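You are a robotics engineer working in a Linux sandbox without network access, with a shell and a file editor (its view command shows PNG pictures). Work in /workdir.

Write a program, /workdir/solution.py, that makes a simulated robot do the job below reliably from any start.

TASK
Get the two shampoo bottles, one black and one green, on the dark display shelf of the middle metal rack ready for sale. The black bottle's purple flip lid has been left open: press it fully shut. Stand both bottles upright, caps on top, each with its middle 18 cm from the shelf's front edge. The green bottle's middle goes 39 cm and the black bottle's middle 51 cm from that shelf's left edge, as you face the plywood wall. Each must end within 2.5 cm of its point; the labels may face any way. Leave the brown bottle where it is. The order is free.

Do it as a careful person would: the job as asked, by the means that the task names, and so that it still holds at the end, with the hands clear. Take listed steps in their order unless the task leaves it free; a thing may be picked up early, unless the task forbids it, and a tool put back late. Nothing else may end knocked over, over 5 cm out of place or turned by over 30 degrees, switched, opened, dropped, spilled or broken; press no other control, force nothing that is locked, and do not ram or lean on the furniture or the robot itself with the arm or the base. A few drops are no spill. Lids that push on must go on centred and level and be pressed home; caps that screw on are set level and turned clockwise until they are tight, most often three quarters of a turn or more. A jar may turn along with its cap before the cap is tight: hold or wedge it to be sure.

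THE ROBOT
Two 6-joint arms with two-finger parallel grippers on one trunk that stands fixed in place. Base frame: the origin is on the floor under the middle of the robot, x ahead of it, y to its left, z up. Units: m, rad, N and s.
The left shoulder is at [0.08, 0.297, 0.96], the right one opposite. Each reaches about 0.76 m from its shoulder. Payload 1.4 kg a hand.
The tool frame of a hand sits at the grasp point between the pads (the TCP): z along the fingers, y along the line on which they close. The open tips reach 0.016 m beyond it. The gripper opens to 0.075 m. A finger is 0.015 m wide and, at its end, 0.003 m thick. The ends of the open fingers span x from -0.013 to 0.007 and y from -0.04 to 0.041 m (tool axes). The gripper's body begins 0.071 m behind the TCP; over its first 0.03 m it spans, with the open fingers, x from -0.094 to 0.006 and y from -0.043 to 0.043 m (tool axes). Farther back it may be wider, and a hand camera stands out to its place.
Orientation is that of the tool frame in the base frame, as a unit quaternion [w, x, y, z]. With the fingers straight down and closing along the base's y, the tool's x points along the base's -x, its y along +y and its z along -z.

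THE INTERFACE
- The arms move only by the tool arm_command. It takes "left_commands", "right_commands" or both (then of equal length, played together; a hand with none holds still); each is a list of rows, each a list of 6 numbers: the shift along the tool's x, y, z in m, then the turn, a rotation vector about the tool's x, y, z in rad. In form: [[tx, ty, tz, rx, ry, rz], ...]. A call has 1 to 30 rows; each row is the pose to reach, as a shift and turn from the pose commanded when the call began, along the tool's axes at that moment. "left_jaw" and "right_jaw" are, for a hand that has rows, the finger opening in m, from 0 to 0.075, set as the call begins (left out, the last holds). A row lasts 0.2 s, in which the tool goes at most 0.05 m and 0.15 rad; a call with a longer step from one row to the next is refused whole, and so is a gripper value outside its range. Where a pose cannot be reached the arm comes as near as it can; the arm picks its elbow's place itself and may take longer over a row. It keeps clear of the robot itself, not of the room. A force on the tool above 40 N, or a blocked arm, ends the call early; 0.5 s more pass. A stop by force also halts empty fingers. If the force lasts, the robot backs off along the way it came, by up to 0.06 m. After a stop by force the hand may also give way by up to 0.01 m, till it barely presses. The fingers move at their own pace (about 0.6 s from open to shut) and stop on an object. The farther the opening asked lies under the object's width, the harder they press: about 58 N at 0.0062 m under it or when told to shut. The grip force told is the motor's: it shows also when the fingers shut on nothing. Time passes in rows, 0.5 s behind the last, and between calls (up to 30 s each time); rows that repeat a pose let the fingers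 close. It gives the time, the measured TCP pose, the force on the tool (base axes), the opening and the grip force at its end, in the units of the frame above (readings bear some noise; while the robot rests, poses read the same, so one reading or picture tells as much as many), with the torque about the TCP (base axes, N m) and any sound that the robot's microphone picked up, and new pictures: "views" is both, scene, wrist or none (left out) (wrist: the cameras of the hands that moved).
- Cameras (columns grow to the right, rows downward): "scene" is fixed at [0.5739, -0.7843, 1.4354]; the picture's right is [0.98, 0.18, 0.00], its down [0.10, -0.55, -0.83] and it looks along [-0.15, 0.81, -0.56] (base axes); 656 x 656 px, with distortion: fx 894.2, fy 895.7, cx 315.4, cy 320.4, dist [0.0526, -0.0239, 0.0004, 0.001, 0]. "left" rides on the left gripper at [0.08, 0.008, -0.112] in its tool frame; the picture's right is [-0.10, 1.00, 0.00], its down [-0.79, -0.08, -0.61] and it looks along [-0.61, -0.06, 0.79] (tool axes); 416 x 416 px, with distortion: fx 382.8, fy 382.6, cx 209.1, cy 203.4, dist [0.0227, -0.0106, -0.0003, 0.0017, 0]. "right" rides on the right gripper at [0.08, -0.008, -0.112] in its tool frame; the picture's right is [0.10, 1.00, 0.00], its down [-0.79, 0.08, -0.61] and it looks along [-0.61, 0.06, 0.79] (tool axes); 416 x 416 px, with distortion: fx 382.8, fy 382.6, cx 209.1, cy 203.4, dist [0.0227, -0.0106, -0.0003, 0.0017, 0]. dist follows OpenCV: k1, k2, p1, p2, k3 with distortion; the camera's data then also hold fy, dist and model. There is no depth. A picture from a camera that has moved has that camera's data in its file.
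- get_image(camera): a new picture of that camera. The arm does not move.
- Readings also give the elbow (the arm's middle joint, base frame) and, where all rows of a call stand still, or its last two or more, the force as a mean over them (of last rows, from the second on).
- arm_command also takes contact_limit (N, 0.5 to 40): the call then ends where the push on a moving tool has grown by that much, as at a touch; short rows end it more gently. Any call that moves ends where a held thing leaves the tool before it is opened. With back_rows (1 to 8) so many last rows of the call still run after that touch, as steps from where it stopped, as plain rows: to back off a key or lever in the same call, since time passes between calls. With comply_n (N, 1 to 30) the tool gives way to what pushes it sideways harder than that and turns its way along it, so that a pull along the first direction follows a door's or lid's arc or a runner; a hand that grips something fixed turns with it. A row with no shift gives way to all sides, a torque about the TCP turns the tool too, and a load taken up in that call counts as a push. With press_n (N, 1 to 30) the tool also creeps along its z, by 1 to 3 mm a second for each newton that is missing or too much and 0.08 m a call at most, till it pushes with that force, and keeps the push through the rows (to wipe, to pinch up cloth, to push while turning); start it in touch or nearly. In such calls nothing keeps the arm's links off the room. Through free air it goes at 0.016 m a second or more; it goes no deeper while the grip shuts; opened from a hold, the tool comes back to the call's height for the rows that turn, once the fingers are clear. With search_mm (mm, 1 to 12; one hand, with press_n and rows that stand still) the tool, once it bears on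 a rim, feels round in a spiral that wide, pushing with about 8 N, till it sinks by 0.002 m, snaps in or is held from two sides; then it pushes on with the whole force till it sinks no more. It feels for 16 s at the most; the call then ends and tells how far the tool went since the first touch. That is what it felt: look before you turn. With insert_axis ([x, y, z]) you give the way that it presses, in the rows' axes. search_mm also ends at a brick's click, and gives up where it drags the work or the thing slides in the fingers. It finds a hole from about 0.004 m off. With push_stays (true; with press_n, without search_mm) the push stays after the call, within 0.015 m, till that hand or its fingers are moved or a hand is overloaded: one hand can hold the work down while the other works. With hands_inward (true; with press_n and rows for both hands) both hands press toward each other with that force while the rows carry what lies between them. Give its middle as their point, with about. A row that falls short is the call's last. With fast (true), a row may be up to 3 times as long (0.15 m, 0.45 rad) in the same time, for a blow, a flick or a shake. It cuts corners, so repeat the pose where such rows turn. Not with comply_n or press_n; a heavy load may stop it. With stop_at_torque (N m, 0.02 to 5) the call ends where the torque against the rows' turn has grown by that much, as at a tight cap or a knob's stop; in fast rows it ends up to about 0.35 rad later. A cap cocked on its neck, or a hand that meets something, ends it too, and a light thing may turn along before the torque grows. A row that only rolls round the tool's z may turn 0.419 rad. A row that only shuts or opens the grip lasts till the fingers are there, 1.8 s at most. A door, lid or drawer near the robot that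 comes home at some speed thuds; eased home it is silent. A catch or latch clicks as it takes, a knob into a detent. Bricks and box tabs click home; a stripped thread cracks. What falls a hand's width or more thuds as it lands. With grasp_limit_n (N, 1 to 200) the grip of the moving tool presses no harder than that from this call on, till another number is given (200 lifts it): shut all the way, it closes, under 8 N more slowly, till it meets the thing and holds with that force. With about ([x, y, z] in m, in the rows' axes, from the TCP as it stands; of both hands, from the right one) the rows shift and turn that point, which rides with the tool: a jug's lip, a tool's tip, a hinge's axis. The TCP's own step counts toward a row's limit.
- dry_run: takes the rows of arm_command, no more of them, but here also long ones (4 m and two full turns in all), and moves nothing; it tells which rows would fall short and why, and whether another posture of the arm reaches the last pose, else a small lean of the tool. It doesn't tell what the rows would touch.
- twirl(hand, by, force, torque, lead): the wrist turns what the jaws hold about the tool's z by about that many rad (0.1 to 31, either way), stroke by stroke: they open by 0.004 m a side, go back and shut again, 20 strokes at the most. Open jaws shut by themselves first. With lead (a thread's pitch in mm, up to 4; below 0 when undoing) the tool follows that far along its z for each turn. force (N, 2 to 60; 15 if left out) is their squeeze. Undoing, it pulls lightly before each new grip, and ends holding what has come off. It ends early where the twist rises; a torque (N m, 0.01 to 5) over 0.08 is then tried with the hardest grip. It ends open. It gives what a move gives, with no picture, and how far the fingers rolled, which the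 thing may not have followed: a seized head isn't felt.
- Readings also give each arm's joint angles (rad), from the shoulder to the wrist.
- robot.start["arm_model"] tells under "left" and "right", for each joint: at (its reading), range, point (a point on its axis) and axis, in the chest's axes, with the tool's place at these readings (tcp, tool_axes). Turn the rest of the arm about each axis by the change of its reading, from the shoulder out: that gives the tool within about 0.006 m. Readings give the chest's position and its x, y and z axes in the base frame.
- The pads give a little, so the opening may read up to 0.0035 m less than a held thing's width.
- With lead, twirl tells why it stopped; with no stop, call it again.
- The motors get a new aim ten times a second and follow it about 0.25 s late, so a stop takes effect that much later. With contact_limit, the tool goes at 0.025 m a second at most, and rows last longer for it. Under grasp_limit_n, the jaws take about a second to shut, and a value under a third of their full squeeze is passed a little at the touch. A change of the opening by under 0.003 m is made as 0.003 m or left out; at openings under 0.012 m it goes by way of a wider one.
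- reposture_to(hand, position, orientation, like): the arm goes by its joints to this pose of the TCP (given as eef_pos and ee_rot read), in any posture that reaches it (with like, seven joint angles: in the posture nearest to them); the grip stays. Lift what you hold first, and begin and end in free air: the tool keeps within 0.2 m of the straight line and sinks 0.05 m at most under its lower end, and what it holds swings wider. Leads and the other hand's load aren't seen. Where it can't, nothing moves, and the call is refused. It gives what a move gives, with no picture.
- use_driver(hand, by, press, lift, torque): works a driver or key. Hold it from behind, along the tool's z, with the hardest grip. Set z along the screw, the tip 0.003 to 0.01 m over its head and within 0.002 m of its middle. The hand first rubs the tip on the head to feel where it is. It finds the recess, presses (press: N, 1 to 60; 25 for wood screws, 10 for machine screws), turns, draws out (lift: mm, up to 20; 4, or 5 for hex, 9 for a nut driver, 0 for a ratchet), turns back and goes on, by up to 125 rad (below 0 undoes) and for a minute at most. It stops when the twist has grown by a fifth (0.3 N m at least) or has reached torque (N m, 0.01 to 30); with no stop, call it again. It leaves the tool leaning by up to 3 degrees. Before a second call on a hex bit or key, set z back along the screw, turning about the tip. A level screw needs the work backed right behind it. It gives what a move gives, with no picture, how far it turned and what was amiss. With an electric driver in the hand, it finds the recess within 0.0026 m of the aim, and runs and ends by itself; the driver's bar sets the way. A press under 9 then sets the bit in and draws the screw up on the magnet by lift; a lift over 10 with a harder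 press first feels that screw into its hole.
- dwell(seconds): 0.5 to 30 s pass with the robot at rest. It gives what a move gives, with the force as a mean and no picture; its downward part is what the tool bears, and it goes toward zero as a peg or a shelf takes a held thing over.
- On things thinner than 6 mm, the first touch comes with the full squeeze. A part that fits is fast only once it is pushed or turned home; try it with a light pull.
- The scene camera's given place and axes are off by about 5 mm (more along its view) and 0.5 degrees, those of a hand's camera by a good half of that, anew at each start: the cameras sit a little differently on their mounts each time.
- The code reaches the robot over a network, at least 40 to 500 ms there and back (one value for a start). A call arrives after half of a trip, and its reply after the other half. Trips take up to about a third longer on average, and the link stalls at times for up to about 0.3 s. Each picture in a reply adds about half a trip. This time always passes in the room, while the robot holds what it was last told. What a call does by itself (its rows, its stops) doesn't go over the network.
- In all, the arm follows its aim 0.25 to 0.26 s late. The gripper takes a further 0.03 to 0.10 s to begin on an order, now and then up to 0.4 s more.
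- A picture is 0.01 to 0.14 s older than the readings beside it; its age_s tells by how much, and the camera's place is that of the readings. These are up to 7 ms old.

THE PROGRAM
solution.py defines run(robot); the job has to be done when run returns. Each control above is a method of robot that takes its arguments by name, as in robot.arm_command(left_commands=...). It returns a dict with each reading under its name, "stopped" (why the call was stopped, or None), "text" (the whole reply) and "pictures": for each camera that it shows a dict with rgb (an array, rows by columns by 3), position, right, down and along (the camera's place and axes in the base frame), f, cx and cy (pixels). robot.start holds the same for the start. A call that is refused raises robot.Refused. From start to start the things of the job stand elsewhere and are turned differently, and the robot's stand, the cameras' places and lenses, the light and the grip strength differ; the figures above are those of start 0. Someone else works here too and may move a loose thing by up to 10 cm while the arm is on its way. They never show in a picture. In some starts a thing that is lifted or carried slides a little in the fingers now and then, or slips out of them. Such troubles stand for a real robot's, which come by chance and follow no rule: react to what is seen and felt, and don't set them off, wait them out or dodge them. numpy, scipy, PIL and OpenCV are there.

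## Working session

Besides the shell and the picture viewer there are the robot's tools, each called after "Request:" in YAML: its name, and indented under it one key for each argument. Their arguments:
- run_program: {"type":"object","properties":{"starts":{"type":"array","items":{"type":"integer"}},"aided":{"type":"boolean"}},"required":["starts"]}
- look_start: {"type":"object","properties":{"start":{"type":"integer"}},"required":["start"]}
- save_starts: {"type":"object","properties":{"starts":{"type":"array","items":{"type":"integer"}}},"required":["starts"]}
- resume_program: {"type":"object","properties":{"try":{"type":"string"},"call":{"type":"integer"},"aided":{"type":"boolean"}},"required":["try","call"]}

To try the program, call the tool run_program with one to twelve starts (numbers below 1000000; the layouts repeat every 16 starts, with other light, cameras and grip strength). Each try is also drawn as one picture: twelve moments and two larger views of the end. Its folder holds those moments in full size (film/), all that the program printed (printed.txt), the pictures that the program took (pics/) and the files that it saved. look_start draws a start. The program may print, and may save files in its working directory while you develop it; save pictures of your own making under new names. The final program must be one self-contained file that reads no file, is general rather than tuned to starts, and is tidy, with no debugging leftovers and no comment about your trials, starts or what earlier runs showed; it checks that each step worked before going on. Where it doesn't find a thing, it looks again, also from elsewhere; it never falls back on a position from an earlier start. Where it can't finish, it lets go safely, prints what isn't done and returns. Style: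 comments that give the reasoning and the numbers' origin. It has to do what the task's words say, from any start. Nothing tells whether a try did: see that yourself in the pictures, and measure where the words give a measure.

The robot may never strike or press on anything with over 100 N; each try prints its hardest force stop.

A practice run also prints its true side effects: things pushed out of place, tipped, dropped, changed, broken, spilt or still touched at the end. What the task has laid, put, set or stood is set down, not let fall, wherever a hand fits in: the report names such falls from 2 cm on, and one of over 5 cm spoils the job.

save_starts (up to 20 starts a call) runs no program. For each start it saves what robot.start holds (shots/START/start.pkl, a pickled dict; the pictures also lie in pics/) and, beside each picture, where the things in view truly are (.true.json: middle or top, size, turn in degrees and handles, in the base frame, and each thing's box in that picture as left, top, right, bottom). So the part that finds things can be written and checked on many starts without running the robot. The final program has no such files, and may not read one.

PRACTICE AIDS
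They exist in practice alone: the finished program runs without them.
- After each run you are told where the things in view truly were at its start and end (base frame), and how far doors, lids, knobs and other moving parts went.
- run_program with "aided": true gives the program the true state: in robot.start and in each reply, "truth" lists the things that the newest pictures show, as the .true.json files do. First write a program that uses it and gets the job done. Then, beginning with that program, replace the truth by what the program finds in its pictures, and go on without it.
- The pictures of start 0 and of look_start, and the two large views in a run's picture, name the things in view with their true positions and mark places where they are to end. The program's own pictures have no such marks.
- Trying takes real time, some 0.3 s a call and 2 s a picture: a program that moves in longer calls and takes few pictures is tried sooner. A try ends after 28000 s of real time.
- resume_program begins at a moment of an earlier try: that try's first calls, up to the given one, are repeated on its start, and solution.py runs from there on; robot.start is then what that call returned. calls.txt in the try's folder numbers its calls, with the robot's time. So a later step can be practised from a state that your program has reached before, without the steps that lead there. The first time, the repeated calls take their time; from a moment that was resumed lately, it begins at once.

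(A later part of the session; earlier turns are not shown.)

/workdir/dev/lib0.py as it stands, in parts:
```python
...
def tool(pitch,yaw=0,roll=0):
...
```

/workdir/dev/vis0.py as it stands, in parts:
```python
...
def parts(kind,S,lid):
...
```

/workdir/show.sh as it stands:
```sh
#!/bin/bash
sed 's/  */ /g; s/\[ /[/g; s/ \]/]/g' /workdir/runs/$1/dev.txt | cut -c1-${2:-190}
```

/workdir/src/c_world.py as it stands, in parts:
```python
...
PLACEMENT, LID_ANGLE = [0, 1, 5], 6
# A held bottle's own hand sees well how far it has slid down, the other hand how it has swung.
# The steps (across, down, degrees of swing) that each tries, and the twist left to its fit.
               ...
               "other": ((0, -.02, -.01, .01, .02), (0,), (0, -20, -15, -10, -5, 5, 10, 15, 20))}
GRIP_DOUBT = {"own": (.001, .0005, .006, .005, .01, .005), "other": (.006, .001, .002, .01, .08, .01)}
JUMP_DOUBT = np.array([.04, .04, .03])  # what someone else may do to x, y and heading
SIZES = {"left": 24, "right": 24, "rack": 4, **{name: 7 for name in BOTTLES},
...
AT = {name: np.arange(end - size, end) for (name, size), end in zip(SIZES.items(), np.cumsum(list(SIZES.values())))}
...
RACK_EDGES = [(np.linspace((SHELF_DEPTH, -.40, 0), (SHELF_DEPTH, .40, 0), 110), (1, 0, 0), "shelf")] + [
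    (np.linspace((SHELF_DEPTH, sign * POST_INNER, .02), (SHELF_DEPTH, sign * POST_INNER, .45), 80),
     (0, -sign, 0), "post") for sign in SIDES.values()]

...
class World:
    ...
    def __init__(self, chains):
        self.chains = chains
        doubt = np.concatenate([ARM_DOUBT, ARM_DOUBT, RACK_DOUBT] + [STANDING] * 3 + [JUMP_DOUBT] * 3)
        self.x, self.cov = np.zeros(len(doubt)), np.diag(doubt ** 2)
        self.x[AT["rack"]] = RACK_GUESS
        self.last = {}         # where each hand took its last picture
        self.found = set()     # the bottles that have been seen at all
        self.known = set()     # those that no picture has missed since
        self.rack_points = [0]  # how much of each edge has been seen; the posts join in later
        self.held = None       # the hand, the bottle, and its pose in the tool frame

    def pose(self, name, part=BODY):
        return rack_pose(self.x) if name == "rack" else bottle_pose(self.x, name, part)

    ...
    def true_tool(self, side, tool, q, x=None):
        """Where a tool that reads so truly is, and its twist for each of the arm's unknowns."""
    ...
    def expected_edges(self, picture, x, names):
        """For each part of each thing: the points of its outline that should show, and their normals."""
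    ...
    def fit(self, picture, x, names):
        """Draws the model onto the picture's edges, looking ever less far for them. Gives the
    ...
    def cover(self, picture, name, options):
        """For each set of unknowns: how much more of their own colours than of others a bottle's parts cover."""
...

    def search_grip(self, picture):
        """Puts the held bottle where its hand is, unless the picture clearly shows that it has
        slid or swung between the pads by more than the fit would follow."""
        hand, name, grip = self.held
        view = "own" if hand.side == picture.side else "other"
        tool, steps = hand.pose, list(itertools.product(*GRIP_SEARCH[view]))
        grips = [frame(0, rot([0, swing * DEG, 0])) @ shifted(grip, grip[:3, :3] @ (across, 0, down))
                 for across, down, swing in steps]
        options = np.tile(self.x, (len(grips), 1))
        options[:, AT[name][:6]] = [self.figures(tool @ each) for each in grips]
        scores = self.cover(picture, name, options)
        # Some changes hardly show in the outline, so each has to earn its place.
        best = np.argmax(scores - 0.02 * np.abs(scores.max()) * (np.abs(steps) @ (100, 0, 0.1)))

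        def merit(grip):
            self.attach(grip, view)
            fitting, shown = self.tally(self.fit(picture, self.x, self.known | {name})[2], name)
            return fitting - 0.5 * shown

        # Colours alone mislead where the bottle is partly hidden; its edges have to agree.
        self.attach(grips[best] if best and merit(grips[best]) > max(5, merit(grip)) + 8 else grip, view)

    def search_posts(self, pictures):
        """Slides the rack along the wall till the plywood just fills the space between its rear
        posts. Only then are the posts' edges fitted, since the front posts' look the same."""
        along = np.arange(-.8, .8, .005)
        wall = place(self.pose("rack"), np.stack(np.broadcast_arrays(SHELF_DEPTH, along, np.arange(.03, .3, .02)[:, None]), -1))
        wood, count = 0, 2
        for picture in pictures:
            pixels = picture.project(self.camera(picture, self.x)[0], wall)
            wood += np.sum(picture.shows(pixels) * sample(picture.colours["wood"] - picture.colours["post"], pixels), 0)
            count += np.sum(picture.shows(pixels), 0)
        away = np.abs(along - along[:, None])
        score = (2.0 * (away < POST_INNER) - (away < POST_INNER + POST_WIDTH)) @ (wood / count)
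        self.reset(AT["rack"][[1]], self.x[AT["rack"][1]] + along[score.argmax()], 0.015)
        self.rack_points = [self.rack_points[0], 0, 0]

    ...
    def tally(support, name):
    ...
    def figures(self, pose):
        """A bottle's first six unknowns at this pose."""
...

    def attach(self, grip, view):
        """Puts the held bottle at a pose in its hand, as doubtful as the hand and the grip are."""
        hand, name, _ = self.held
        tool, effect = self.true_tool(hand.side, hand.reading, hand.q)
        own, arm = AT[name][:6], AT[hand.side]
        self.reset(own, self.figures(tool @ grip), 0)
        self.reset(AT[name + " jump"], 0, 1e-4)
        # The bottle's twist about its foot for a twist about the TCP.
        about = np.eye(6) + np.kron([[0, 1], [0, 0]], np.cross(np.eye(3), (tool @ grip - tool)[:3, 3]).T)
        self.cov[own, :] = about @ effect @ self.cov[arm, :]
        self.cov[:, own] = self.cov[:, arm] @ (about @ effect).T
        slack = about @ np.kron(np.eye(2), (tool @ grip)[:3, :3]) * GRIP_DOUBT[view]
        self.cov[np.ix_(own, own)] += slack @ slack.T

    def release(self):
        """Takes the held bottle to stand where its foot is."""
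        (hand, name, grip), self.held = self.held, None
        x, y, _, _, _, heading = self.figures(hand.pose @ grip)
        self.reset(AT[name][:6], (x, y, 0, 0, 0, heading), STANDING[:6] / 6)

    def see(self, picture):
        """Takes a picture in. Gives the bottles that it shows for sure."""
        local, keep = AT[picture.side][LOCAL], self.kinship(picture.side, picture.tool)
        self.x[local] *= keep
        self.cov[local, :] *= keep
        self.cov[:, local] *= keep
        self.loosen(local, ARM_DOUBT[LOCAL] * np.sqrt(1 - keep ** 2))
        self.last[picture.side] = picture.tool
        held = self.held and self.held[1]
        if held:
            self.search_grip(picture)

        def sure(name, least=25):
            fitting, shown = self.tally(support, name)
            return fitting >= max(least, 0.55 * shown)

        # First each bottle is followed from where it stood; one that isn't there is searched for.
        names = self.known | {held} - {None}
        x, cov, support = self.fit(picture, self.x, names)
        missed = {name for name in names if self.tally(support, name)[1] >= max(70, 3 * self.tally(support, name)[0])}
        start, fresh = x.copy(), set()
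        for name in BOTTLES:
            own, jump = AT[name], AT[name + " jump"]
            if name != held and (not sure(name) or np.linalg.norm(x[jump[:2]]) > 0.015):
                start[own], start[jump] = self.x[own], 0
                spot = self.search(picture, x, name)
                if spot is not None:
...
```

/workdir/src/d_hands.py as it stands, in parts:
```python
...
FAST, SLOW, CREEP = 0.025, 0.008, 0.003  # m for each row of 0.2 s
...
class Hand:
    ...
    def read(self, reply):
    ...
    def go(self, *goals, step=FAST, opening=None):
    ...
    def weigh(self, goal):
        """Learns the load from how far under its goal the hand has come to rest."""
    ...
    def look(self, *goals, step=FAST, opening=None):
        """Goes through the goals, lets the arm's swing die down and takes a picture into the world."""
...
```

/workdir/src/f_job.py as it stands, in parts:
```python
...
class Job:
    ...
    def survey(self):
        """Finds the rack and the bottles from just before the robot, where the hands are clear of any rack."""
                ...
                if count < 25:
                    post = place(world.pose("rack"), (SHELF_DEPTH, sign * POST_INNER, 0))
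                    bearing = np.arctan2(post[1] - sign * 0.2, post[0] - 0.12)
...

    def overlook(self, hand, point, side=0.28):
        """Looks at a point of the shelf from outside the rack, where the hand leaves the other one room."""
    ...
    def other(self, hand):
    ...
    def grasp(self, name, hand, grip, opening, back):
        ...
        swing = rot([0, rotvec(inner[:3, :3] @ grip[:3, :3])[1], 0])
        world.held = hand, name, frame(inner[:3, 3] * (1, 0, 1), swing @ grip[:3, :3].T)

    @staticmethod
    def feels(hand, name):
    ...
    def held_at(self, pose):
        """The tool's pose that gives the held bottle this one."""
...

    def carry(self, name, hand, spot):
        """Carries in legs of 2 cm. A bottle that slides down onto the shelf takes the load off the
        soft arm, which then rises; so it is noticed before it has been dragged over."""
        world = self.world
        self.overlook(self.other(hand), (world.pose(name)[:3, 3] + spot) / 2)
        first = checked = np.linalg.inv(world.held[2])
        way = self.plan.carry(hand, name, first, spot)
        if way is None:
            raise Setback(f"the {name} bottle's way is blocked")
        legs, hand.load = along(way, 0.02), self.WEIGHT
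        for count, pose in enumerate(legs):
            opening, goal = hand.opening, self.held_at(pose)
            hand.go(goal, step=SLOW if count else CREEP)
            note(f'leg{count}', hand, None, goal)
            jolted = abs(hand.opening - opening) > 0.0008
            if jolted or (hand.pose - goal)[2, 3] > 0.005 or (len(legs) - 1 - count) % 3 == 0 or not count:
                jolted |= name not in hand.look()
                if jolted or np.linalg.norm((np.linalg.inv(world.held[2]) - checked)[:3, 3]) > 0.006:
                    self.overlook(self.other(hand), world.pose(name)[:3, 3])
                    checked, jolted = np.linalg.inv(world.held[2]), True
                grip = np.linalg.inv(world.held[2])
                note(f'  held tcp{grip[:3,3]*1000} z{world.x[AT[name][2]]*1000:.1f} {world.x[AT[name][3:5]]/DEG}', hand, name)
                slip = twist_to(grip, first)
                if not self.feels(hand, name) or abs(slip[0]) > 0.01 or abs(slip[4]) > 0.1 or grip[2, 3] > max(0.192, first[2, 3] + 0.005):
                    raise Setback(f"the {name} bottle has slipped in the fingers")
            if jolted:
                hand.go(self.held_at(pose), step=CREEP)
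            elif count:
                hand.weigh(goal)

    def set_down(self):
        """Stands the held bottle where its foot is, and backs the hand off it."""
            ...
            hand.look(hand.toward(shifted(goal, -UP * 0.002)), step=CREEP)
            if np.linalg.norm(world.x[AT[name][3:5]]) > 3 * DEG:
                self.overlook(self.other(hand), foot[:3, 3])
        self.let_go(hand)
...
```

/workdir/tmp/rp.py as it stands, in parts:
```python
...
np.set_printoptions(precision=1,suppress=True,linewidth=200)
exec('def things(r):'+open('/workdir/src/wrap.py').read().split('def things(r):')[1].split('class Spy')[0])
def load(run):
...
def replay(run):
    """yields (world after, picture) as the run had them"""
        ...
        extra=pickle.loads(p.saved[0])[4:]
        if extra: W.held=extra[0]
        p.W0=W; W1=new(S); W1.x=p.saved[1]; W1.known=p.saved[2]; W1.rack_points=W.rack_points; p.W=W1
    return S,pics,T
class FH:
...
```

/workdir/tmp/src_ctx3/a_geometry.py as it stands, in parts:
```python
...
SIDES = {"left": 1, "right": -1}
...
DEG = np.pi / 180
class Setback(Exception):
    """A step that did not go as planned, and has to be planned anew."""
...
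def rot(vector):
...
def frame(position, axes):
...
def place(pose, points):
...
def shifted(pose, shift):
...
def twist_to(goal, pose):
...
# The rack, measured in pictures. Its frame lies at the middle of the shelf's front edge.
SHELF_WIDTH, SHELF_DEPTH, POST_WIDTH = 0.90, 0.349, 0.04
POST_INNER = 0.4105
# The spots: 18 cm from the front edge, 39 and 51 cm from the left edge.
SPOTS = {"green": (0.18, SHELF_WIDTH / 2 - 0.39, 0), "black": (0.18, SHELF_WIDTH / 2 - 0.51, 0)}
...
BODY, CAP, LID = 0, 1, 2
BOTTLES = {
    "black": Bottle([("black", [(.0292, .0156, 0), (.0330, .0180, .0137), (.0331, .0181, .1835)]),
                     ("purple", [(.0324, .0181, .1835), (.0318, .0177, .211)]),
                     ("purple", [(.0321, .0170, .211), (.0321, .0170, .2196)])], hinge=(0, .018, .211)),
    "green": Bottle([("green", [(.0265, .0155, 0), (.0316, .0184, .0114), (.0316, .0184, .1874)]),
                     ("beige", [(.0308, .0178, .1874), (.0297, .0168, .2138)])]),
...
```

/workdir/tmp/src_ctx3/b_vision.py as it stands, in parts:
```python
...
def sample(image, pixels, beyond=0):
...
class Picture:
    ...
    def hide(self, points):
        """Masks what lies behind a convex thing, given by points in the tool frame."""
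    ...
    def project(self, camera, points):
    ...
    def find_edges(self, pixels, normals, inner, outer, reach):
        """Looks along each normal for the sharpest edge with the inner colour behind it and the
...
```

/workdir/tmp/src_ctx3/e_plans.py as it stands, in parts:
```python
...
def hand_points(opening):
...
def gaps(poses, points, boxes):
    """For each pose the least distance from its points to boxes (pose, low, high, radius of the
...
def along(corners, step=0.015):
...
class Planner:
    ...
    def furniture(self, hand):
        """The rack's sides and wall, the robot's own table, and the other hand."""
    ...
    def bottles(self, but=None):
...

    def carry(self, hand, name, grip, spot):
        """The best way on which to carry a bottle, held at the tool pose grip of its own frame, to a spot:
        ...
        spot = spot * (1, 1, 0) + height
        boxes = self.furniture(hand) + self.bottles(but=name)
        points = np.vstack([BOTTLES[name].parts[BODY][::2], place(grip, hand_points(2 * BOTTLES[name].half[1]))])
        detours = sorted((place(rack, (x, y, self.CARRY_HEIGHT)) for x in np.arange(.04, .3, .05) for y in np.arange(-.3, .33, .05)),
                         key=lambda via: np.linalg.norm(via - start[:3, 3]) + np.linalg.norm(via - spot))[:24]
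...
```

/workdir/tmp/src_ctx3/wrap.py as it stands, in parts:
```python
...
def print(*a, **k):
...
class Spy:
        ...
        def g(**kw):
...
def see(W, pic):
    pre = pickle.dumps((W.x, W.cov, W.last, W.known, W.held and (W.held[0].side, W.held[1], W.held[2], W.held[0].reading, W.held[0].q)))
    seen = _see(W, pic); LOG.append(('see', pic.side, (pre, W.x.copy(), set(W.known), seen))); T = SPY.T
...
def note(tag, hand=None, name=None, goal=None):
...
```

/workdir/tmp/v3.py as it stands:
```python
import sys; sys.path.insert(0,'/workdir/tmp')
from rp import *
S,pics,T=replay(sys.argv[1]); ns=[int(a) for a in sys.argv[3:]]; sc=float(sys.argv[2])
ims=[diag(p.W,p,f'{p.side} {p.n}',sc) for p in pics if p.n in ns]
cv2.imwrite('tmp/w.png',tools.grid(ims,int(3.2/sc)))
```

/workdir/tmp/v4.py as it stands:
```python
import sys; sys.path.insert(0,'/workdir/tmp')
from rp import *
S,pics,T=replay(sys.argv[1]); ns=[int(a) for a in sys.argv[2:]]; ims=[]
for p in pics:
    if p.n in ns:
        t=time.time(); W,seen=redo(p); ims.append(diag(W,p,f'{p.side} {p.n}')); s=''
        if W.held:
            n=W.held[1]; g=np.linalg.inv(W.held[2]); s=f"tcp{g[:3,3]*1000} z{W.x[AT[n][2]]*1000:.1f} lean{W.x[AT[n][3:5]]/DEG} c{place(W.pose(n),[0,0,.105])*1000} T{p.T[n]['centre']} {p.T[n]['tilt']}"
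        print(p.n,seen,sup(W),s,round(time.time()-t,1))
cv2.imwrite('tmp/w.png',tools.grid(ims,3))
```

```bash
cd /workdir; for s in 44 47; do ./show.sh 016_start$s 150| grep -v '^#[0-9]* see' | grep -v ' in[01]' | grep -B7 -A4 'Starting'; done; ./show.sh 016_start43 170| grep -v ' in[01]' | sed -n '/PLAN black/,/PLAN green/p' | head -40
```

```text
PLAN green ('left', np.float64(168.0), 50, 0.075, array([-68.9, 0.6, 57.9]))
#74 leg0 d[1.1 0. 0.9][0. -0.2 0.2] W3.6 gap35.2
#75 held tcp[2.3 0.6 162.4] z18.5 [-0.3 0.1] W3.6 gap35.2 T[449 192 717] tilt2
#76 leg1 d[10.2 -2.4 11.][-0.5 -2.5 0.6] W3.6 gap34.2
#78 held tcp[10.5 0.5 163.5] z25.2 [-0.4 1.3] W3.6 gap34.2 T[457 172 704] tilt3
#80 leg2 d[8.1 1.3 11.6][0.5 -2.5 0.7] W3.6 gap34.2
#82 held tcp[13.1 0.9 186.7] z2.5 [0.3 -1.] W3.6 gap34.2 T[472 160 704] tilt3
Starting the step again: the green bottle has slipped in the fingers.
#82 down z2.5 [0.3 -1.] W3.6 gap34.2 T[472 160 704] tilt3
#84 down z2.7 [-0.3 -0.5] T[476 158 704] tilt3
PLAN green ('left', np.float64(168.0), 50, 0.075, array([-68.9, 0.5, 57.9]))
#98 leg0 d[0.2 0.6 -1.][0.1 0.1 0.1] W3.6 gap34.9
#48 held tcp[7.1 1.2 164.] z22.2 [0.9 4.2] W3.8 gap35.6 T[504 -118 706] tilt2 lid-0.0
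#50 leg4 d[4.9 4.8 10.8][1.3 -1.5 0.3] W3.8 gap35.6
#52 held tcp[9.2 0.8 185.9] z2.1 [1.1 -1.5] W3.8 gap35.6 T[534 -125 707] tilt4 lid-0.0
#54 leg5 d[-0.3 -0.7 0.1][-0.1 0.2 -0.] W3.8 gap35.6
#55 leg6 d[-0. 0. 1.2][0.1 0. 0.] W3.8 gap35.6
#56 leg7 d[0. -0.5 0.5][0.1 0.1 0.1] W3.7 gap35.6
#57 held tcp[9.3 0.4 186.3] z12.2 [0. 0.1] W3.7 gap35.6 T[576 -157 717] tilt3 lid-0.0
Starting the step again: the black bottle has slipped in the fingers.
#57 down z12.2 [0. 0.1] W3.7 gap35.6 T[576 -157 717] tilt3 lid-0.0
#59 down z1.1 [-0.1 -0.2] T[577 -157 706] tilt3 lid-0.0
PLAN green ('left', np.float64(168.0), 50, 0.075, array([-68.9, -0.3, 57.9]))
#74 leg0 d[0.2 0.4 -0.8][0. 0. 0.2] W3.6 gap35.3
PLAN black ('right', np.float64(168.0), 50, 0.075, array([-68.9, 0.4, 57.9]))
#28 see r bla[126 66]y-0e[-1.2 -1.8] gre[130 207]y-2e[-0.1 -0.7] bro[287 289]y1e[-2. -1.2] lid-0/-0.0 | gre:56/59 bla:104/106 bro:32/35 r0:53/53 J [1, 1, 0]
#30 see r bla[125 66]y-0e[-1.6 -1.9] gre[130 207]y-2e[-0.4 -0.8] bro[287 289]y0e[-2.3 -1.3] lid-0/-0.0 | gre:43/57 bla:106/129 bro:56/60 r0:36/36 J [0, 0, 0]
#32 see r bla[125 66]y-0e[-1.6 -1.8] bro[287 289]y0e[-2.2 -1.3] lid-0/-0.0 | bla:142/163 bro:55/56 r0:40/41 J [1, 0, 0]
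#34 see r bla[125 66]y-0e[-1.8 -2.1] lid-1/-0.0 | bla:164/185 r0:38/38 J [2, 0, 0]
#39 see l bla[124 65]y0e[-2.7 -1.] gre[129 207]y-2e[-0.6 -1.1] lid-1/-0.0 | gre:83/85 bla:27/32 r0:23/25 J [0, 1, 0]
#40 leg0 d[-2. -0.6 -4.4][-0.4 0.5 0.3] W3.6 gap36.5
#41 see r bla[119 64]y0e[-3.8 0.9] lid-1/-0.0 | bla:77/86 r0:39/40 J [0, 0, 0]
#41 held tcp[-1.7 0.2 158.7] z11.8 [-0.4 0.8] W3.6 gap36.5 T[523 13 711] tilt1 lid-0.0
#42 leg1 d[-1. 0.5 -3.3][-0.2 0.1 0.] W3.6 gap36.5
#43 see r bla[130 47]y0e[-2.3 -2.9] lid-1/-0.0 | bla:82/87 r0:38/38 J [0, 0, 0]
#43 held tcp[-1.5 0.1 158.6] z8.6 [-0.2 0.2] W3.6 gap36.5 T[532 0 709] tilt1 lid-0.0
#44 leg2 d[0.9 -0.1 -3.6][-0.2 -0.1 0.] W3.9 gap36.5
#45 leg3 d[1.5 2.3 -1.][0.1 -0.4 -0.2] W4.1 gap36.5
#46 leg4 d[3. 1.4 -0.7][0.2 -0.7 -0.3] W4.2 gap36.5
#47 see r bla[160 -5]y-0e[-2.7 -3.3] lid-1/0.0 | bla:82/86 r0:16/16 J [0, 0, 0]
#47 held tcp[-1.2 -0.1 158.5] z11.8 [0.1 -0.6] W4.2 gap36.5 T[563 -52 712] tilt1 lid0.0
#48 leg5 d[2.1 -0. 1.1][0.3 -0.7 -0.2] W4.3 gap36.5
#49 leg6 d[0.5 -0.7 -0.][-0. -0.4 -0.3] W4.2 gap36.5
#50 leg7 d[0.3 0.2 -0.5][0.2 -0.4 -0.2] W4.2 gap36.5
#51 see r bla[183 -60]y-0e[-3.5 -4.1] lid-1/0.0 | bla:81/85 r0:11/11 J [0, 0, 0]
#51 held tcp[-1.1 0.2 158.4] z12.6 [0.2 -0.3] W4.2 gap36.5 T[587 -106 713] tilt1 lid0.0
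#51 down z12.6 [0.2 -0.3] W4.2 gap36.5 T[587 -106 713] tilt1 lid0.0
#53 see r bla[186 -58]y-0e[-5.1 -3.6] lid-1/0.0 | bla:80/87 r0:0/15 J [0, 0, 0]
#53 down z2.1 [0.4 -0.4] T[591 -104 706] tilt1 lid0.0
#57 see r bla[192 -58]y-0e[-0.8 -4.1] lid-1/-0.0 | bla:69/77 r0:55/56 J [0, 0, 0]
#58 see l bla[192 -58]y-1e[-0.8 -4.1] gre[129 207]y-2e[-0.7 -1.2] lid-1/-0.0 | gre:81/86 bla:61/64 r0:43/45 J [0, 0, 0]
PLAN green ('left', np.float64(168.0), 50, 0.075, array([-68.9, 2.7, 57.9]))
```

```bash
cd /workdir; python3 tmp/v4.py 016_start44 72 75 77 78 81 82; cp tmp/w.png tmp/w1.png; python3 tmp/v3.py 016_start43 1.5 34 41; python3 -c "
import cv2,numpy as np
a=cv2.imread('tmp/w1.png');b=cv2.imread('tmp/w.png');w=max(a.shape[1],b.shape[1]);f=lambda i:np.pad(i,((0,0),(0,w-i.shape[1]),(0,0)));cv2.imwrite('tmp/w.png',np.vstack([f(a),f(b)]))"
```

```text
75 {'green', 'brown'} bro:95/98 gre:86/86 r0:23/23 J[0, 0, 0] tcp[  2.3   0.6 162.4] z18.5 lean[-0.3  0.1] c[453.1 188.7 725.8] T[0.449, 0.192, 0.717] 2 0.3
77 {'brown'} bro:113/116 r0:23/42 r1:4/5 J[0, 0, 0] tcp[  2.3   0.6 162.4] z26.0 lean[-0.4 -2.6] c[474.9 171.  733.2] T[0.457, 0.172, 0.704] 3 0.4
78 {'green', 'brown'} gre:37/65 bro:32/40 r0:42/42 r1:16/18 J[0, 0, 0] tcp[ 11.6   0.5 163.3] z25.2 lean[-0.4  0.6] c[461.5 170.9 732.4] T[0.457, 0.172, 0.704] 3 0.4
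81 {'green', 'brown'} bro:70/70 gre:81/101 r0:16/16 r1:11/13 J[0, 0, 0] tcp[ 10.8   0.8 185.6] z3.6 lean[ 0.4 -2.4] c[482.9 158.  710.8] T[0.472, 0.16, 0.704] 3 0.3
82 {'green'} gre:47/72 r0:40/45 r1:16/16 J[0, 0, 0] tcp[ 12.5   0.8 186.4] z2.9 lean[ 0.3 -0.7] c[478.7 157.7 709.8] T[0.472, 0.16, 0.704] 3 0.3
```

View /workdir/tmp/w.png

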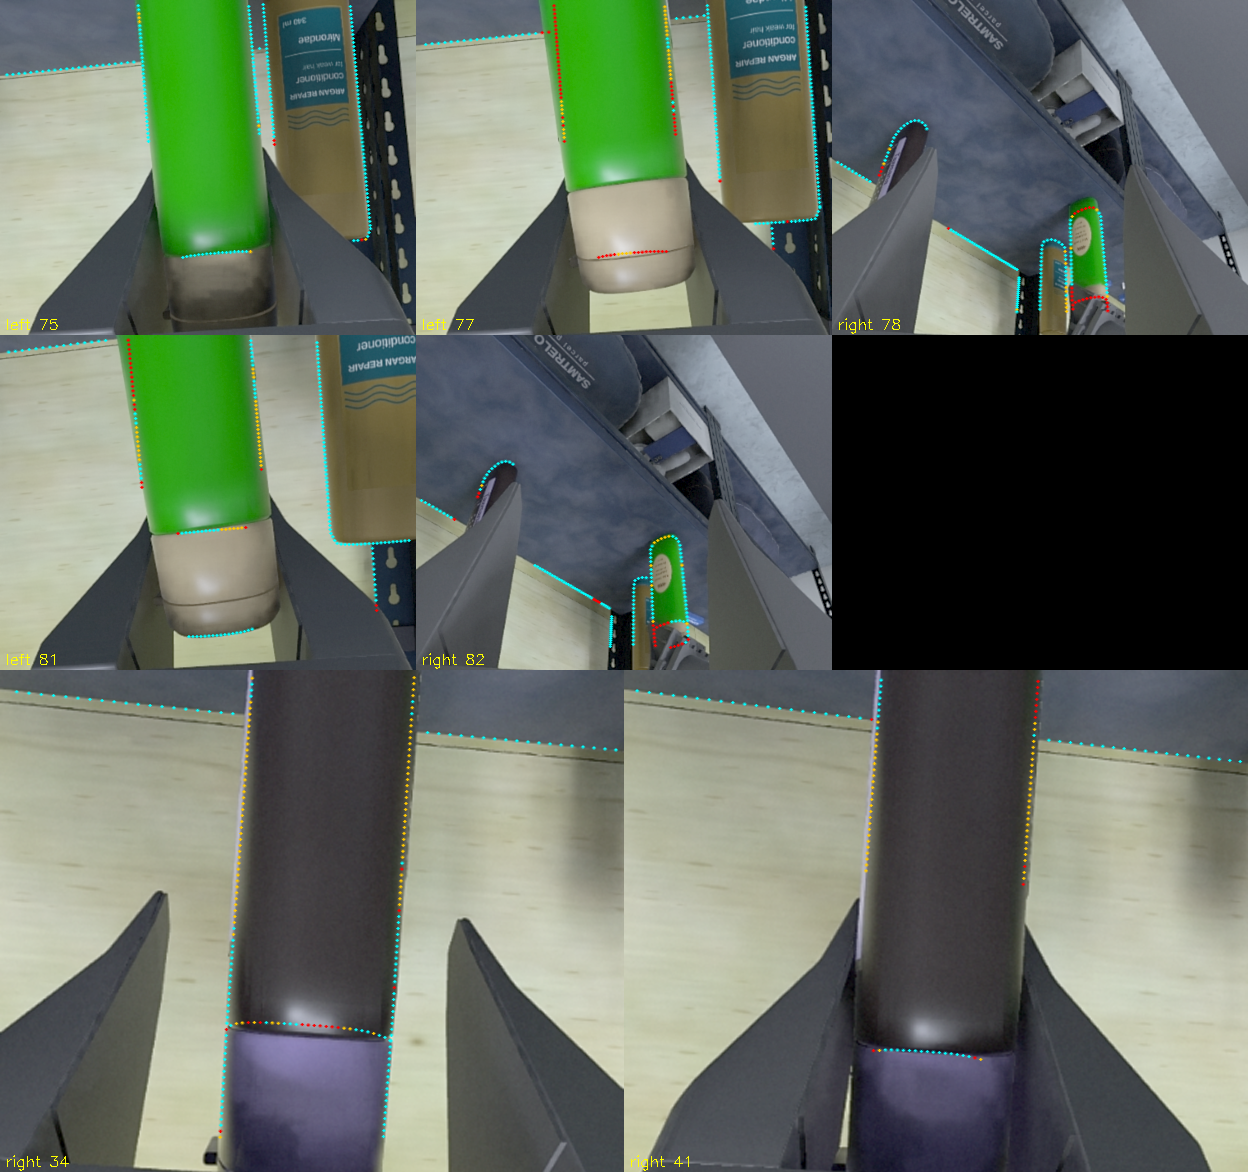

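```bash
cd /workdir; cat > tmp/t2.py <<'E'
import sys; sys.path.insert(0,'/workdir/tmp')
from rp import *
for run in sys.argv[1:]:
    S,pics,T=replay(run)
    for i,p in enumerate(pics):
        h=p.W0.held
        if h and not pics[i-1].W0.held:
            nm=h[1]; out=f'{run[4:]} {nm} '
            for q in [x for x in pics[i-4:i+2] if x.side==h[0]]:
                W=q.W; tool=W.true_tool(q.side,q.tool,q.q,W.x)[0]; g=np.linalg.inv(W.pose(nm))@tool
                P,n,uv=W.expected_edges(q,W.x,W.known).get((nm,BODY))
                top=(P[:,2]>0.18)&(n[:,1]>0.8)
                if top.sum()>3:
                    f,o=q.find_edges(uv[top],n[top],nm,None,25); o=np.median(o[f]) if f.any() else np.nan
                else: o=np.nan
                out+=f"| #{q.n} x{g[0,3]*1000:.1f} z{g[2,3]*1000:.1f} off{o:.1f} rz{q.tool[2,3]*1000:.1f} tz{tool[2,3]*1000-W.x[AT['rack'][2]]*1000:.1f} T{q.T[nm]['centre'][2]*1000:.0f}"
            print(out)
E
python3 tmp/t2.py 016_start43 016_start44 016_start46 016_start41 016_start39
```

```text
start43 black | #28 x-63.6 z271.8 offnan rz882.8 tz271.8 T705| #30 x-70.3 z221.5 offnan rz838.4 tz221.5 T705| #32 x-36.9 z198.4 offnan rz814.6 tz198.4 T705| #34 x2.5 z166.8 offnan rz784.3 tz166.8 T705| #41 x-1.7 z158.6 offnan rz789.2 tz170.4 T711
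start43 green | #60 x-71.3 z269.6 offnan rz862.3 tz269.6 T703| #62 x-71.7 z225.4 offnan rz815.4 tz225.5 T703| #64 x-35.4 z195.9 offnan rz786.1 tz195.9 T703| #65 x-1.6 z166.0 offnan rz756.5 tz166.0 T703| #71 x-1.5 z158.3 offnan rz767.5 tz176.4 T713
start44 black | #31 x-75.3 z267.5 offnan rz864.2 tz267.5 T705| #33 x-68.6 z225.5 offnan rz820.5 tz225.4 T705| #34 x-36.2 z197.1 offnan rz791.9 tz197.1 T705| #35 x2.7 z167.1 offnan rz763.5 tz167.1 T705| #40 x0.9 z163.6 offnan rz771.2 tz174.7 T712
start44 green | #67 x-68.3 z269.7 offnan rz868.1 tz269.7 T703| #69 x-70.4 z225.0 offnan rz825.5 tz225.0 T703| #70 x-34.3 z196.2 offnan rz797.1 tz196.3 T703| #71 x0.7 z166.2 offnan rz768.6 tz166.2 T703| #75 x2.3 z162.3 offnan rz783.4 tz180.8 T717
start44 green | #91 x-68.9 z268.7 offnan rz866.9 tz268.7 T703| #93 x-69.1 z226.0 offnan rz826.6 tz226.0 T703| #94 x-33.3 z196.1 offnan rz797.1 tz196.1 T703| #95 x1.9 z166.8 offnan rz768.7 tz166.8 T703| #99 x2.6 z161.7 offnan rz781.4 tz179.3 T715
start46 black | #30 x-69.1 z270.5 offnan rz881.7 tz270.5 T705| #32 x-69.4 z222.4 offnan rz839.9 tz222.4 T705| #34 x-35.3 z195.7 offnan rz813.3 tz195.7 T705| #35 x2.1 z165.6 offnan rz784.6 tz165.6 T705| #42 x-5.7 z156.0 offnan rz789.9 tz169.6 T714
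start46 green | #59 x-68.4 z271.0 offnan rz873.6 tz271.0 T703| #61 x-71.1 z224.6 offnan rz832.0 tz224.6 T703| #63 x-34.1 z195.1 offnan rz802.4 tz195.1 T703| #64 x1.5 z166.3 offnan rz774.3 tz166.3 T703| #68 x3.3 z160.5 offnan rz787.0 tz178.6 T714
start41 black | #29 x-71.7 z268.9 offnan rz866.9 tz268.9 T705| #31 x-71.8 z223.7 offnan rz821.5 tz223.7 T705| #34 x-36.0 z195.7 offnan rz793.6 tz195.7 T705| #36 x0.7 z165.7 offnan rz765.1 tz165.7 T705| #42 x2.0 z165.4 offnan rz780.1 tz179.2 T716
start41 green | #61 x-67.6 z265.2 offnan rz858.4 tz265.2 T703| #63 x-71.6 z224.6 offnan rz815.2 tz224.6 T703| #67 x-35.2 z195.4 offnan rz786.5 tz195.4 T703| #69 x0.2 z167.1 offnan rz759.3 tz167.1 T703| #73 x4.0 z165.3 offnan rz772.2 tz180.1 T714
start39 black | #29 x-71.3 z270.0 offnan rz866.5 tz270.0 T705| #31 x-68.9 z225.3 offnan rz821.4 tz225.3 T705| #32 x-35.4 z196.6 offnan rz791.6 tz196.6 T705| #33 x0.3 z166.3 offnan rz762.1 tz166.3 T705| #37 x1.0 z163.2 offnan rz774.8 tz178.9 T717
start39 green | #56 x-69.9 z268.5 offnan rz868.2 tz268.6 T703| #58 x-69.7 z224.3 offnan rz826.0 tz224.4 T703| #59 x-34.3 z197.0 offnan rz799.1 tz197.1 T703| #60 x1.1 z165.7 offnan rz769.8 tz165.7 T703| #66 x1.5 z166.8 offnan rz787.2 tz182.7 T716
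```

```bash
cd /workdir; cat > tmp/t3.py <<'E'
import re,glob,sys,numpy as np
np.set_printoptions(precision=2,suppress=True,linewidth=200)
rows=[]
for f in sorted(sum((glob.glob(f'runs/{a}*/dev.txt') for a in sys.argv[1:]),[])):
    L=[re.sub(r'\s+',' ',l).replace('[ ','[').replace(' ]',']') for l in open(f) if ' see ' in l]
    last={}
    for l in L[-2:]:
        for n,x,y,ex,ey in re.findall(r'(bla|gre|bro)\[(-?\d+) (-?\d+)\]y-?\d+e\[(\S+) (\S+)\]',l): last[n]=[float(v) for v in (x,y,ex,ey)]
    first={}
    for l in L[:14]:
        for n,x,y,ex,ey in re.findall(r'(bla|gre|bro)\[(-?\d+) (-?\d+)\]y-?\d+e\[(\S+) (\S+)\]',l): first[n]=[float(v) for v in (x,y,ex,ey)]
    for w,d in enumerate((first,last)):
        for n,v in d.items(): rows.append([w,['bla','gre','bro'].index(n)]+v)
R=np.array(rows)
for w in (0,1):
    for n in range(3):
        r=R[(R[:,0]==w)&(R[:,1]==n)]; print(w,n,len(r),r[:,2:].mean(0),r[:,4:].std(0),np.abs(r[:,4:]).max(0))
A=np.c_[np.ones(len(R)),R[:,2]/1000-.18,R[:,3]/1000]
print('ex',np.linalg.lstsq(A,R[:,4],rcond=None)[0],'ey',np.linalg.lstsq(A,R[:,5],rcond=None)[0])
E
python3 tmp/t3.py 015 016; python3 - <<'E'
import json,glob
for s in (0,1,2,3,4,5):
    for f in glob.glob(f'/workdir/shots/{s}/pics/*scene.true.json')+glob.glob(f'/workdir/shots/{s}/*scene.true.json'):
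        T=json.load(open(f)); T=T if isinstance(T,list) else T.get('things',T)
        print(s,[ (o['name'],o.get('top'),o.get('size')) for o in T if 'shelf' in o['name']])
E
```

```text
0 0 16 [73.    3.56 -0.79 -2.36] [2.03 1.79] [5.1 5. ]
0 1 16 [ 60.   172.44  -0.65  -1.44] [2.2  1.78] [5.1 4. ]
0 2 13 [206.46 235.69  -1.72  -1.52] [0.85 1.03] [3.8 2.9]
1 0 15 [182.33 -62.47  -1.15  -3.72] [1.25 2.14] [2.6 7. ]
1 1 16 [173.88  55.69  -0.82  -3.01] [1.33 1.83] [2.5 5.7]
1 2 9 [200.89 229.    -2.13  -0.99] [0.87 1.22] [3.5 2.8]
ex [-1.11 -2.81 -1.16] ey [-3.07 -3.48  7.18]
0 [('middle rack display shelf', [0.578, -0.001, 0.6], [0.815, 0.327])]
1 [('middle rack display shelf', [0.578, -0.051, 0.6], [0.815, 0.327])]
2 [('middle rack display shelf', [0.528, -0.101, 0.6], [0.815, 0.327])]
3 [('middle rack display shelf', [0.578, -0.051, 0.6], [0.815, 0.327])]
4 [('middle rack display shelf', [0.578, -0.001, 0.6], [0.815, 0.327])]
5 [('middle rack display shelf', [0.628, -0.101, 0.6], [0.815, 0.327])]
```

View /workdir/runs/016_start43/film.png

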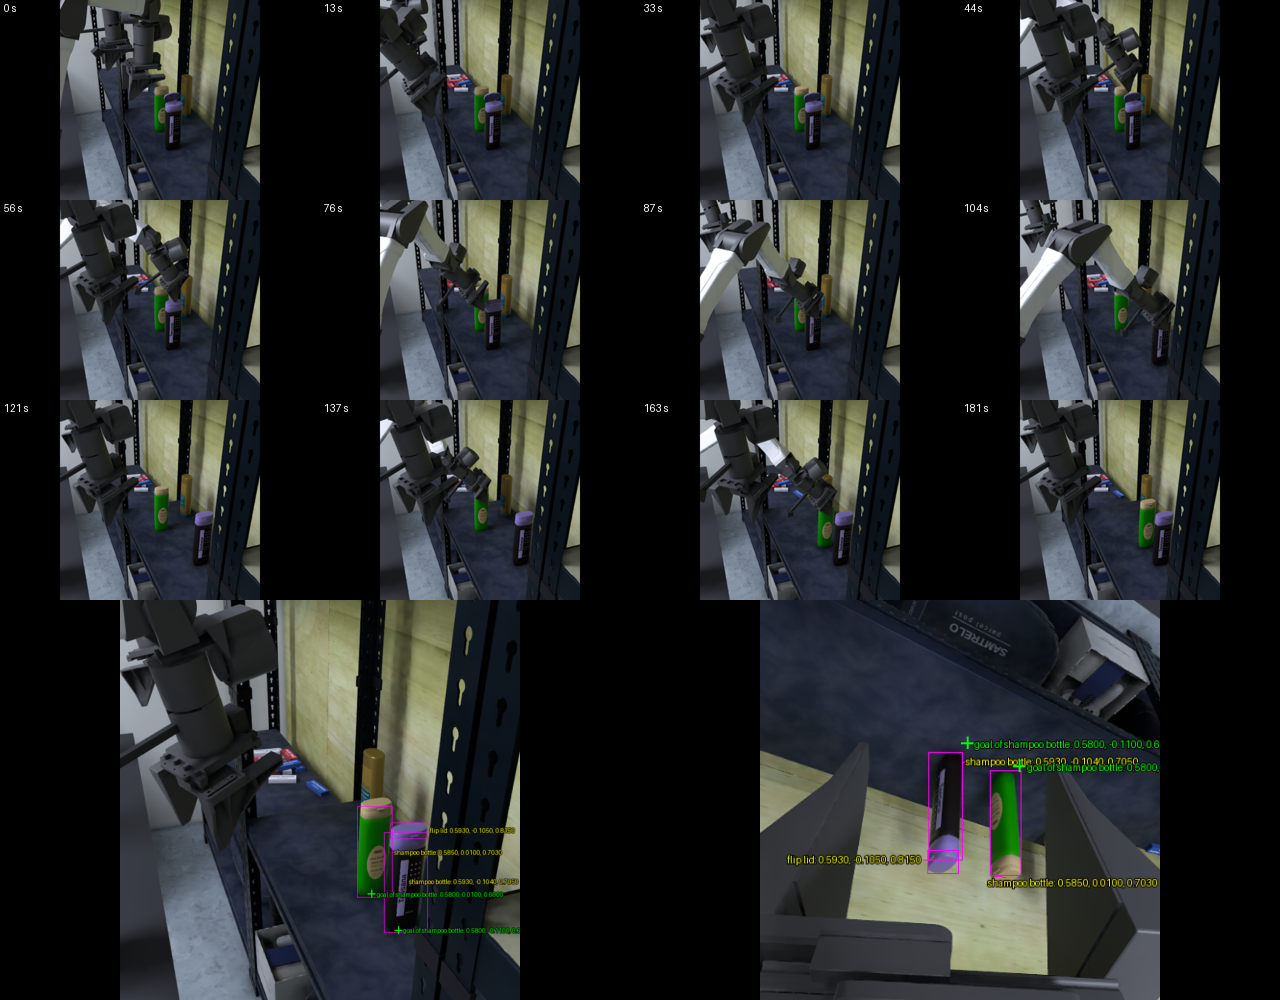

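```bash
cd /workdir; python3 - <<'E'
p='src/a_geometry.py'; s=open(p).read()
s=s.replace('''SHELF_WIDTH, SHELF_DEPTH, POST_WIDTH = 0.90, 0.349, 0.04
POST_INNER = 0.4105
''','''SHELF_WIDTH, SHELF_DEPTH, POST_WIDTH = 0.90, 0.35, 0.04
POST_MIDDLE, POST_INNER = 0.003, 0.4075  # the posts' inner edges show this far either side of their middle
''')
open(p,'w').write(s)

p='src/c_world.py'; s=open(p).read()
a=s.index("# A held bottle's own hand sees"); b=s.index('JUMP_DOUBT =')
s=s[:a]+'''# A held bottle that has slid onto the shelf may be dragged aslant. The shifts and the degrees of
# swing that are tried for it, and the twist that is left to the fit.
GRIP_SEARCH = list(itertools.product((0, -.01, .01), (0, -20, -15, -10, -5, 5, 10, 15, 20)))
GRIP_DOUBT = np.array([.004, .001, .002, .01, .08, .01])
'''+s[b:]
s=s.replace('''    (np.linspace((SHELF_DEPTH, sign * POST_INNER, .02), (SHELF_DEPTH, sign * POST_INNER, .45), 80),
     (0, -sign, 0), "post") for sign in SIDES.values()]''','''    (np.linspace((SHELF_DEPTH, POST_MIDDLE, .02), (SHELF_DEPTH, POST_MIDDLE, .45), 80) + (0, sign * POST_INNER, 0),
     (0, -sign, 0), "post") for sign in SIDES.values()]''')
s=s.replace('''        self.held = None       # the hand, the bottle, and its pose in the tool frame
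''','''        self.held = None       # the hand, the bottle, and its pose in the tool frame
        self.cap_line = None   # the height at which its hand first saw its body end
        self.slid = False      # whether it has slid since
''')
a=s.index('    def search_grip('); b=s.index('    def search_posts(')
s=s[:a]+'''    def follow_slide(self, picture):
        """Finds how far a held bottle has slid, from its own hand's picture: the line between its body
        and its cap moves by 4 pixels for each millimetre."""
        hand, name, grip = self.held
        bottle, heights = BOTTLES[name], np.arange(0.13, 0.2, 0.0005)
        near = bottle.half[0] * np.sign((np.linalg.inv(grip) @ picture.mount)[0, 3])
        strip = np.stack(np.broadcast_arrays(near, np.linspace(-.006, .006, 7)[:, None], heights), -1)
        body, cap = (picture.colours[colour] for colour in bottle.colours[:LID])
        shares = sample(body - cap, picture.project(picture.mount, place(grip, strip))).mean(0)
        line = heights[np.cumsum(shares - 0.4).argmax()]
        self.cap_line = self.cap_line or line
        self.slid |= abs(line - self.cap_line) > 0.004
        self.held = hand, name, shifted(grip, grip[:3, 2] * (line - self.cap_line))

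    def search_grip(self, picture):
        """The grip that best explains the other hand's picture, to within what the fit can follow."""
        hand, name, grip = self.held
        grips = [frame(0, rot([0, swing * DEG, 0])) @ shifted(grip, grip[:3, 0] * shift) for shift, swing in GRIP_SEARCH]
        options = np.tile(self.x, (len(grips), 1))
        options[:, AT[name][:6]] = [self.figures(hand.pose @ each) for each in grips]
        scores = self.cover(picture, name, options)
        # Some changes hardly show in the outline, so each has to earn its place.
        best = np.argmax(scores - 0.02 * np.abs(scores.max()) * (np.abs(GRIP_SEARCH) @ (100, 0.1)))

        def merit(grip):
            self.attach(grip)
            fitting, shown = self.tally(self.fit(picture, self.x, self.known | {name})[2], name)
            return fitting - 0.5 * shown

        # Colours alone mislead where the bottle is partly hidden; its edges have to agree.
        return grips[best] if best and merit(grips[best]) > max(5, merit(grip)) + 8 else grip

    def follow_grip(self, picture):
        """Puts the held bottle where its hand is. Says whether the picture's fit is to correct that."""
        hand, name, _ = self.held
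        if hand.side == picture.side:
            self.follow_slide(picture)
        elif self.slid:
            self.attach(self.search_grip(picture))
            return True
        self.attach(self.held[2])
        seen_from = self.true_tool(picture.side, picture.tool, picture.q)[0]
        picture.hide(place(np.linalg.inv(seen_from) @ self.pose(name), np.vstack(BOTTLES[name].parts)))
        return False

'''+s[b:]
s=s.replace('def attach(self, grip, view):','def attach(self, grip):').replace('GRIP_DOUBT[view]','GRIP_DOUBT')
s=s.replace('''    def release(self):''','''    def hold(self, hand, name, grip):
        self.held, self.cap_line, self.slid = (hand, name, grip), None, False

    def release(self):''')
s=s.replace('''        if held:
            self.search_grip(picture)
''','''        names = self.known | {held} if held and self.follow_grip(picture) else self.known - {held}
''')
s=s.replace('''        names = self.known | {held} - {None}
''','')
open(p,'w').write(s)

p='src/e_plans.py'; s=open(p).read()
s=s.replace('''    def carry(self, hand, name, grip, spot):''','''    def burden(self, hand, name, grip):
        """The points of a bottle and the hand on it, in the bottle's frame, and what they have to keep clear of."""
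        points = np.vstack([BOTTLES[name].parts[BODY][::2], place(grip, hand_points(2 * BOTTLES[name].half[1]))])
        return points, self.furniture(hand) + self.bottles(but=name)

    def carry(self, hand, name, grip, spot):''')
s=s.replace('''        boxes = self.furniture(hand) + self.bottles(but=name)
        points = np.vstack([BOTTLES[name].parts[BODY][::2], place(grip, hand_points(2 * BOTTLES[name].half[1]))])
        detours''','''        points, boxes = self.burden(hand, name, grip)
        detours''')
open(p,'w').write(s)

p='src/f_job.py'; s=open(p).read()
s=s.replace('''        world.held = hand, name, frame(inner[:3, 3] * (1, 0, 1), swing @ grip[:3, :3].T)
''','''        world.hold(hand, name, frame(inner[:3, 3] * (1, 0, 1), swing @ grip[:3, :3].T))
        hand.look()
''')
a=s.index('    def carry(self, name'); b=s.index('    def set_down(')
s=s[:a]+'''    def carry(self, name, hand, spot):
        """Carries in legs of 2 cm with a picture after each, so that a bottle that slides down
        onto the shelf is noticed before it has been dragged over."""
        world = self.world
        self.overlook(self.other(hand), (world.pose(name)[:3, 3] + spot) / 2)
        first = np.linalg.inv(world.held[2])
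        way = self.plan.carry(hand, name, first, spot)
        if way is None:
            raise Setback(f"the {name} bottle's way is blocked")
        legs, hand.load = along(way, 0.02), self.WEIGHT
        for count, pose in enumerate(legs):
            before, goal = world.held[2], self.held_at(pose)
            if count and gaps(legs[count:count + 3], *self.plan.burden(hand, name, np.linalg.inv(before))).min() < -0.002:
                raise Setback(f"something has come into the {name} bottle's way")
            hand.look(goal, step=SLOW if count else CREEP)
            note(f'leg{count} tcp{np.linalg.inv(world.held[2])[:3,3]*1000} z{world.x[AT[name][2]]*1000:.1f}', hand, name, goal)
            slid = np.linalg.norm((world.held[2] - before)[:3, 3]) > 0.004
            if slid:
                self.overlook(self.other(hand), world.pose(name)[:3, 3])
                note(f'  slid tcp{np.linalg.inv(world.held[2])[:3,3]*1000} z{world.x[AT[name][2]]*1000:.1f} {world.x[AT[name][3:5]]/DEG}', hand, name)
            grip = np.linalg.inv(world.held[2])
            slip = twist_to(grip, first)
            if not self.feels(hand, name) or abs(slip[0]) > 0.01 or abs(slip[4]) > 0.1 or grip[2, 3] > max(0.192, first[2, 3] + 0.005):
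                raise Setback(f"the {name} bottle has slipped in the fingers")
            if slid:
                hand.go(self.held_at(pose), step=CREEP)
            elif count:
                hand.weigh(goal)

'''+s[b:]
s=s.replace('''            if np.linalg.norm(world.x[AT[name][3:5]]) > 3 * DEG:
''','''            if world.slid:
''')
s=s.replace('post = place(world.pose("rack"), (SHELF_DEPTH, sign * POST_INNER, 0))','post = place(world.pose("rack"), (SHELF_DEPTH, sign * POST_INNER, 0))')
open(p,'w').write(s)
p='src/wrap.py'; s=open(p).read()
s=s.replace("W.held[0].reading, W.held[0].q)))","W.held[0].reading, W.held[0].q), W.cap_line, W.slid))")
open(p,'w').write(s)
p='tmp/rp.py'; s=open(p).read()
s=s.replace("        if extra: W.held=extra[0]\n","        if extra: W.held=extra[0]\n        if len(extra)>1: W.cap_line,W.slid=extra[1:3]\n")
open(p,'w').write(s)
E
sed -n '/def see/,/missed =/p' src/c_world.py; ./mk.sh
cat > tmp/t4.py <<'E'
import sys; sys.path.insert(0,'/workdir/tmp')
from rp import *
for run in sys.argv[1:]:
    S,pics,T=replay(run); out=None
    for i,p in enumerate(pics):
        h=p.W0.held
        if not h:
            if out: print(out)
            out=None; continue
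        if out is None: out=f'{run} {h[1]}'; W=p.W0; W.held=(None,h[1],h[2]); W.cap_line=None
        if p.side==h[0]:
            W.follow_slide(p); tool=p.W.true_tool(p.side,p.tool,p.q,p.W.x)[0]
            out+=f" #{p.n} {np.linalg.inv(W.held[2])[2,3]*1000:.1f}/{(tool[2,3]-p.W.x[AT['rack'][2]]-p.T[h[1]]['centre'][2]+(.7052 if h[1]=='black' else .703))*1000:.0f}"
E
python3 tmp/t4.py 016_start44 016_start47 016_start37 016_start43 015_start33
```

```text
    def see(self, picture):
        """Takes a picture in. Gives the bottles that it shows for sure."""
        local, keep = AT[picture.side][LOCAL], self.kinship(picture.side, picture.tool)
        self.x[local] *= keep
        self.cov[local, :] *= keep
        self.cov[:, local] *= keep
        self.loosen(local, ARM_DOUBT[LOCAL] * np.sqrt(1 - keep ** 2))
        self.last[picture.side] = picture.tool
        held = self.held and self.held[1]
        names = self.known | {held} if held and self.follow_grip(picture) else self.known - {held}

        def sure(name, least=25):
            fitting, shown = self.tally(support, name)
            return fitting >= max(least, 0.55 * shown)

        # First each bottle is followed from where it stood; one that isn't there is searched for.
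        x, cov, support = self.fit(picture, self.x, names)
        missed = {name for name in names if self.tally(support, name)[1] >= max(70, 3 * self.tally(support, name)[0])}
016_start44 black #40 167.3/168 #42 167.8/168 #46 170.8/169 #50 170.8/170 #54 170.8/169 #58 170.8/169 #60 170.3/169
016_start44 green #75 166.5/167 #77 185.5/187 #81 182.5/188 #84 182.5/188
016_start44 green #99 166.8/167 #103 166.3/168 #107 166.8/168 #111 166.3/168 #115 166.3/169 #117 166.3/168
016_start47 black #39 167.2/167 #41 165.7/166 #43 184.2/184 #47 183.7/184 #51 183.2/186 #57 188.7/187 #59 182.2/186
016_start47 green #75 167.7/169 #77 167.7/169 #81 167.2/169 #85 167.2/170 #89 167.7/171 #91 167.2/170
016_start37 black #37 197.4/199 #39 197.9/196 #43 197.9/196 #47 197.9/197 #51 197.9/197 #53 197.9/196
016_start37 green #68 168.4/170 #71 168.4/170 #75 172.4/173 #81 171.9/174 #83 171.9/173
016_start43 black #41 164.2/165 #43 163.7/163 #47 164.2/163 #51 163.7/163 #53 164.2/160
016_start43 green #71 165.9/166 #76 165.4/166 #80 165.4/167 #84 165.4/167 #86 165.4/167
015_start33 black #36 169.9/170 #38 169.4/169 #42 169.9/169 #46 169.9/170 #48 169.9/168
015_start33 green #64 168.3/169 #67 168.3/168
015_start33 green #83 166.5/194 #89 167.5/195 #91 167.5/196
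015_start33 green #106 167.6/168 #112 167.1/168 #116 167.1/168 #118 167.1/168
```

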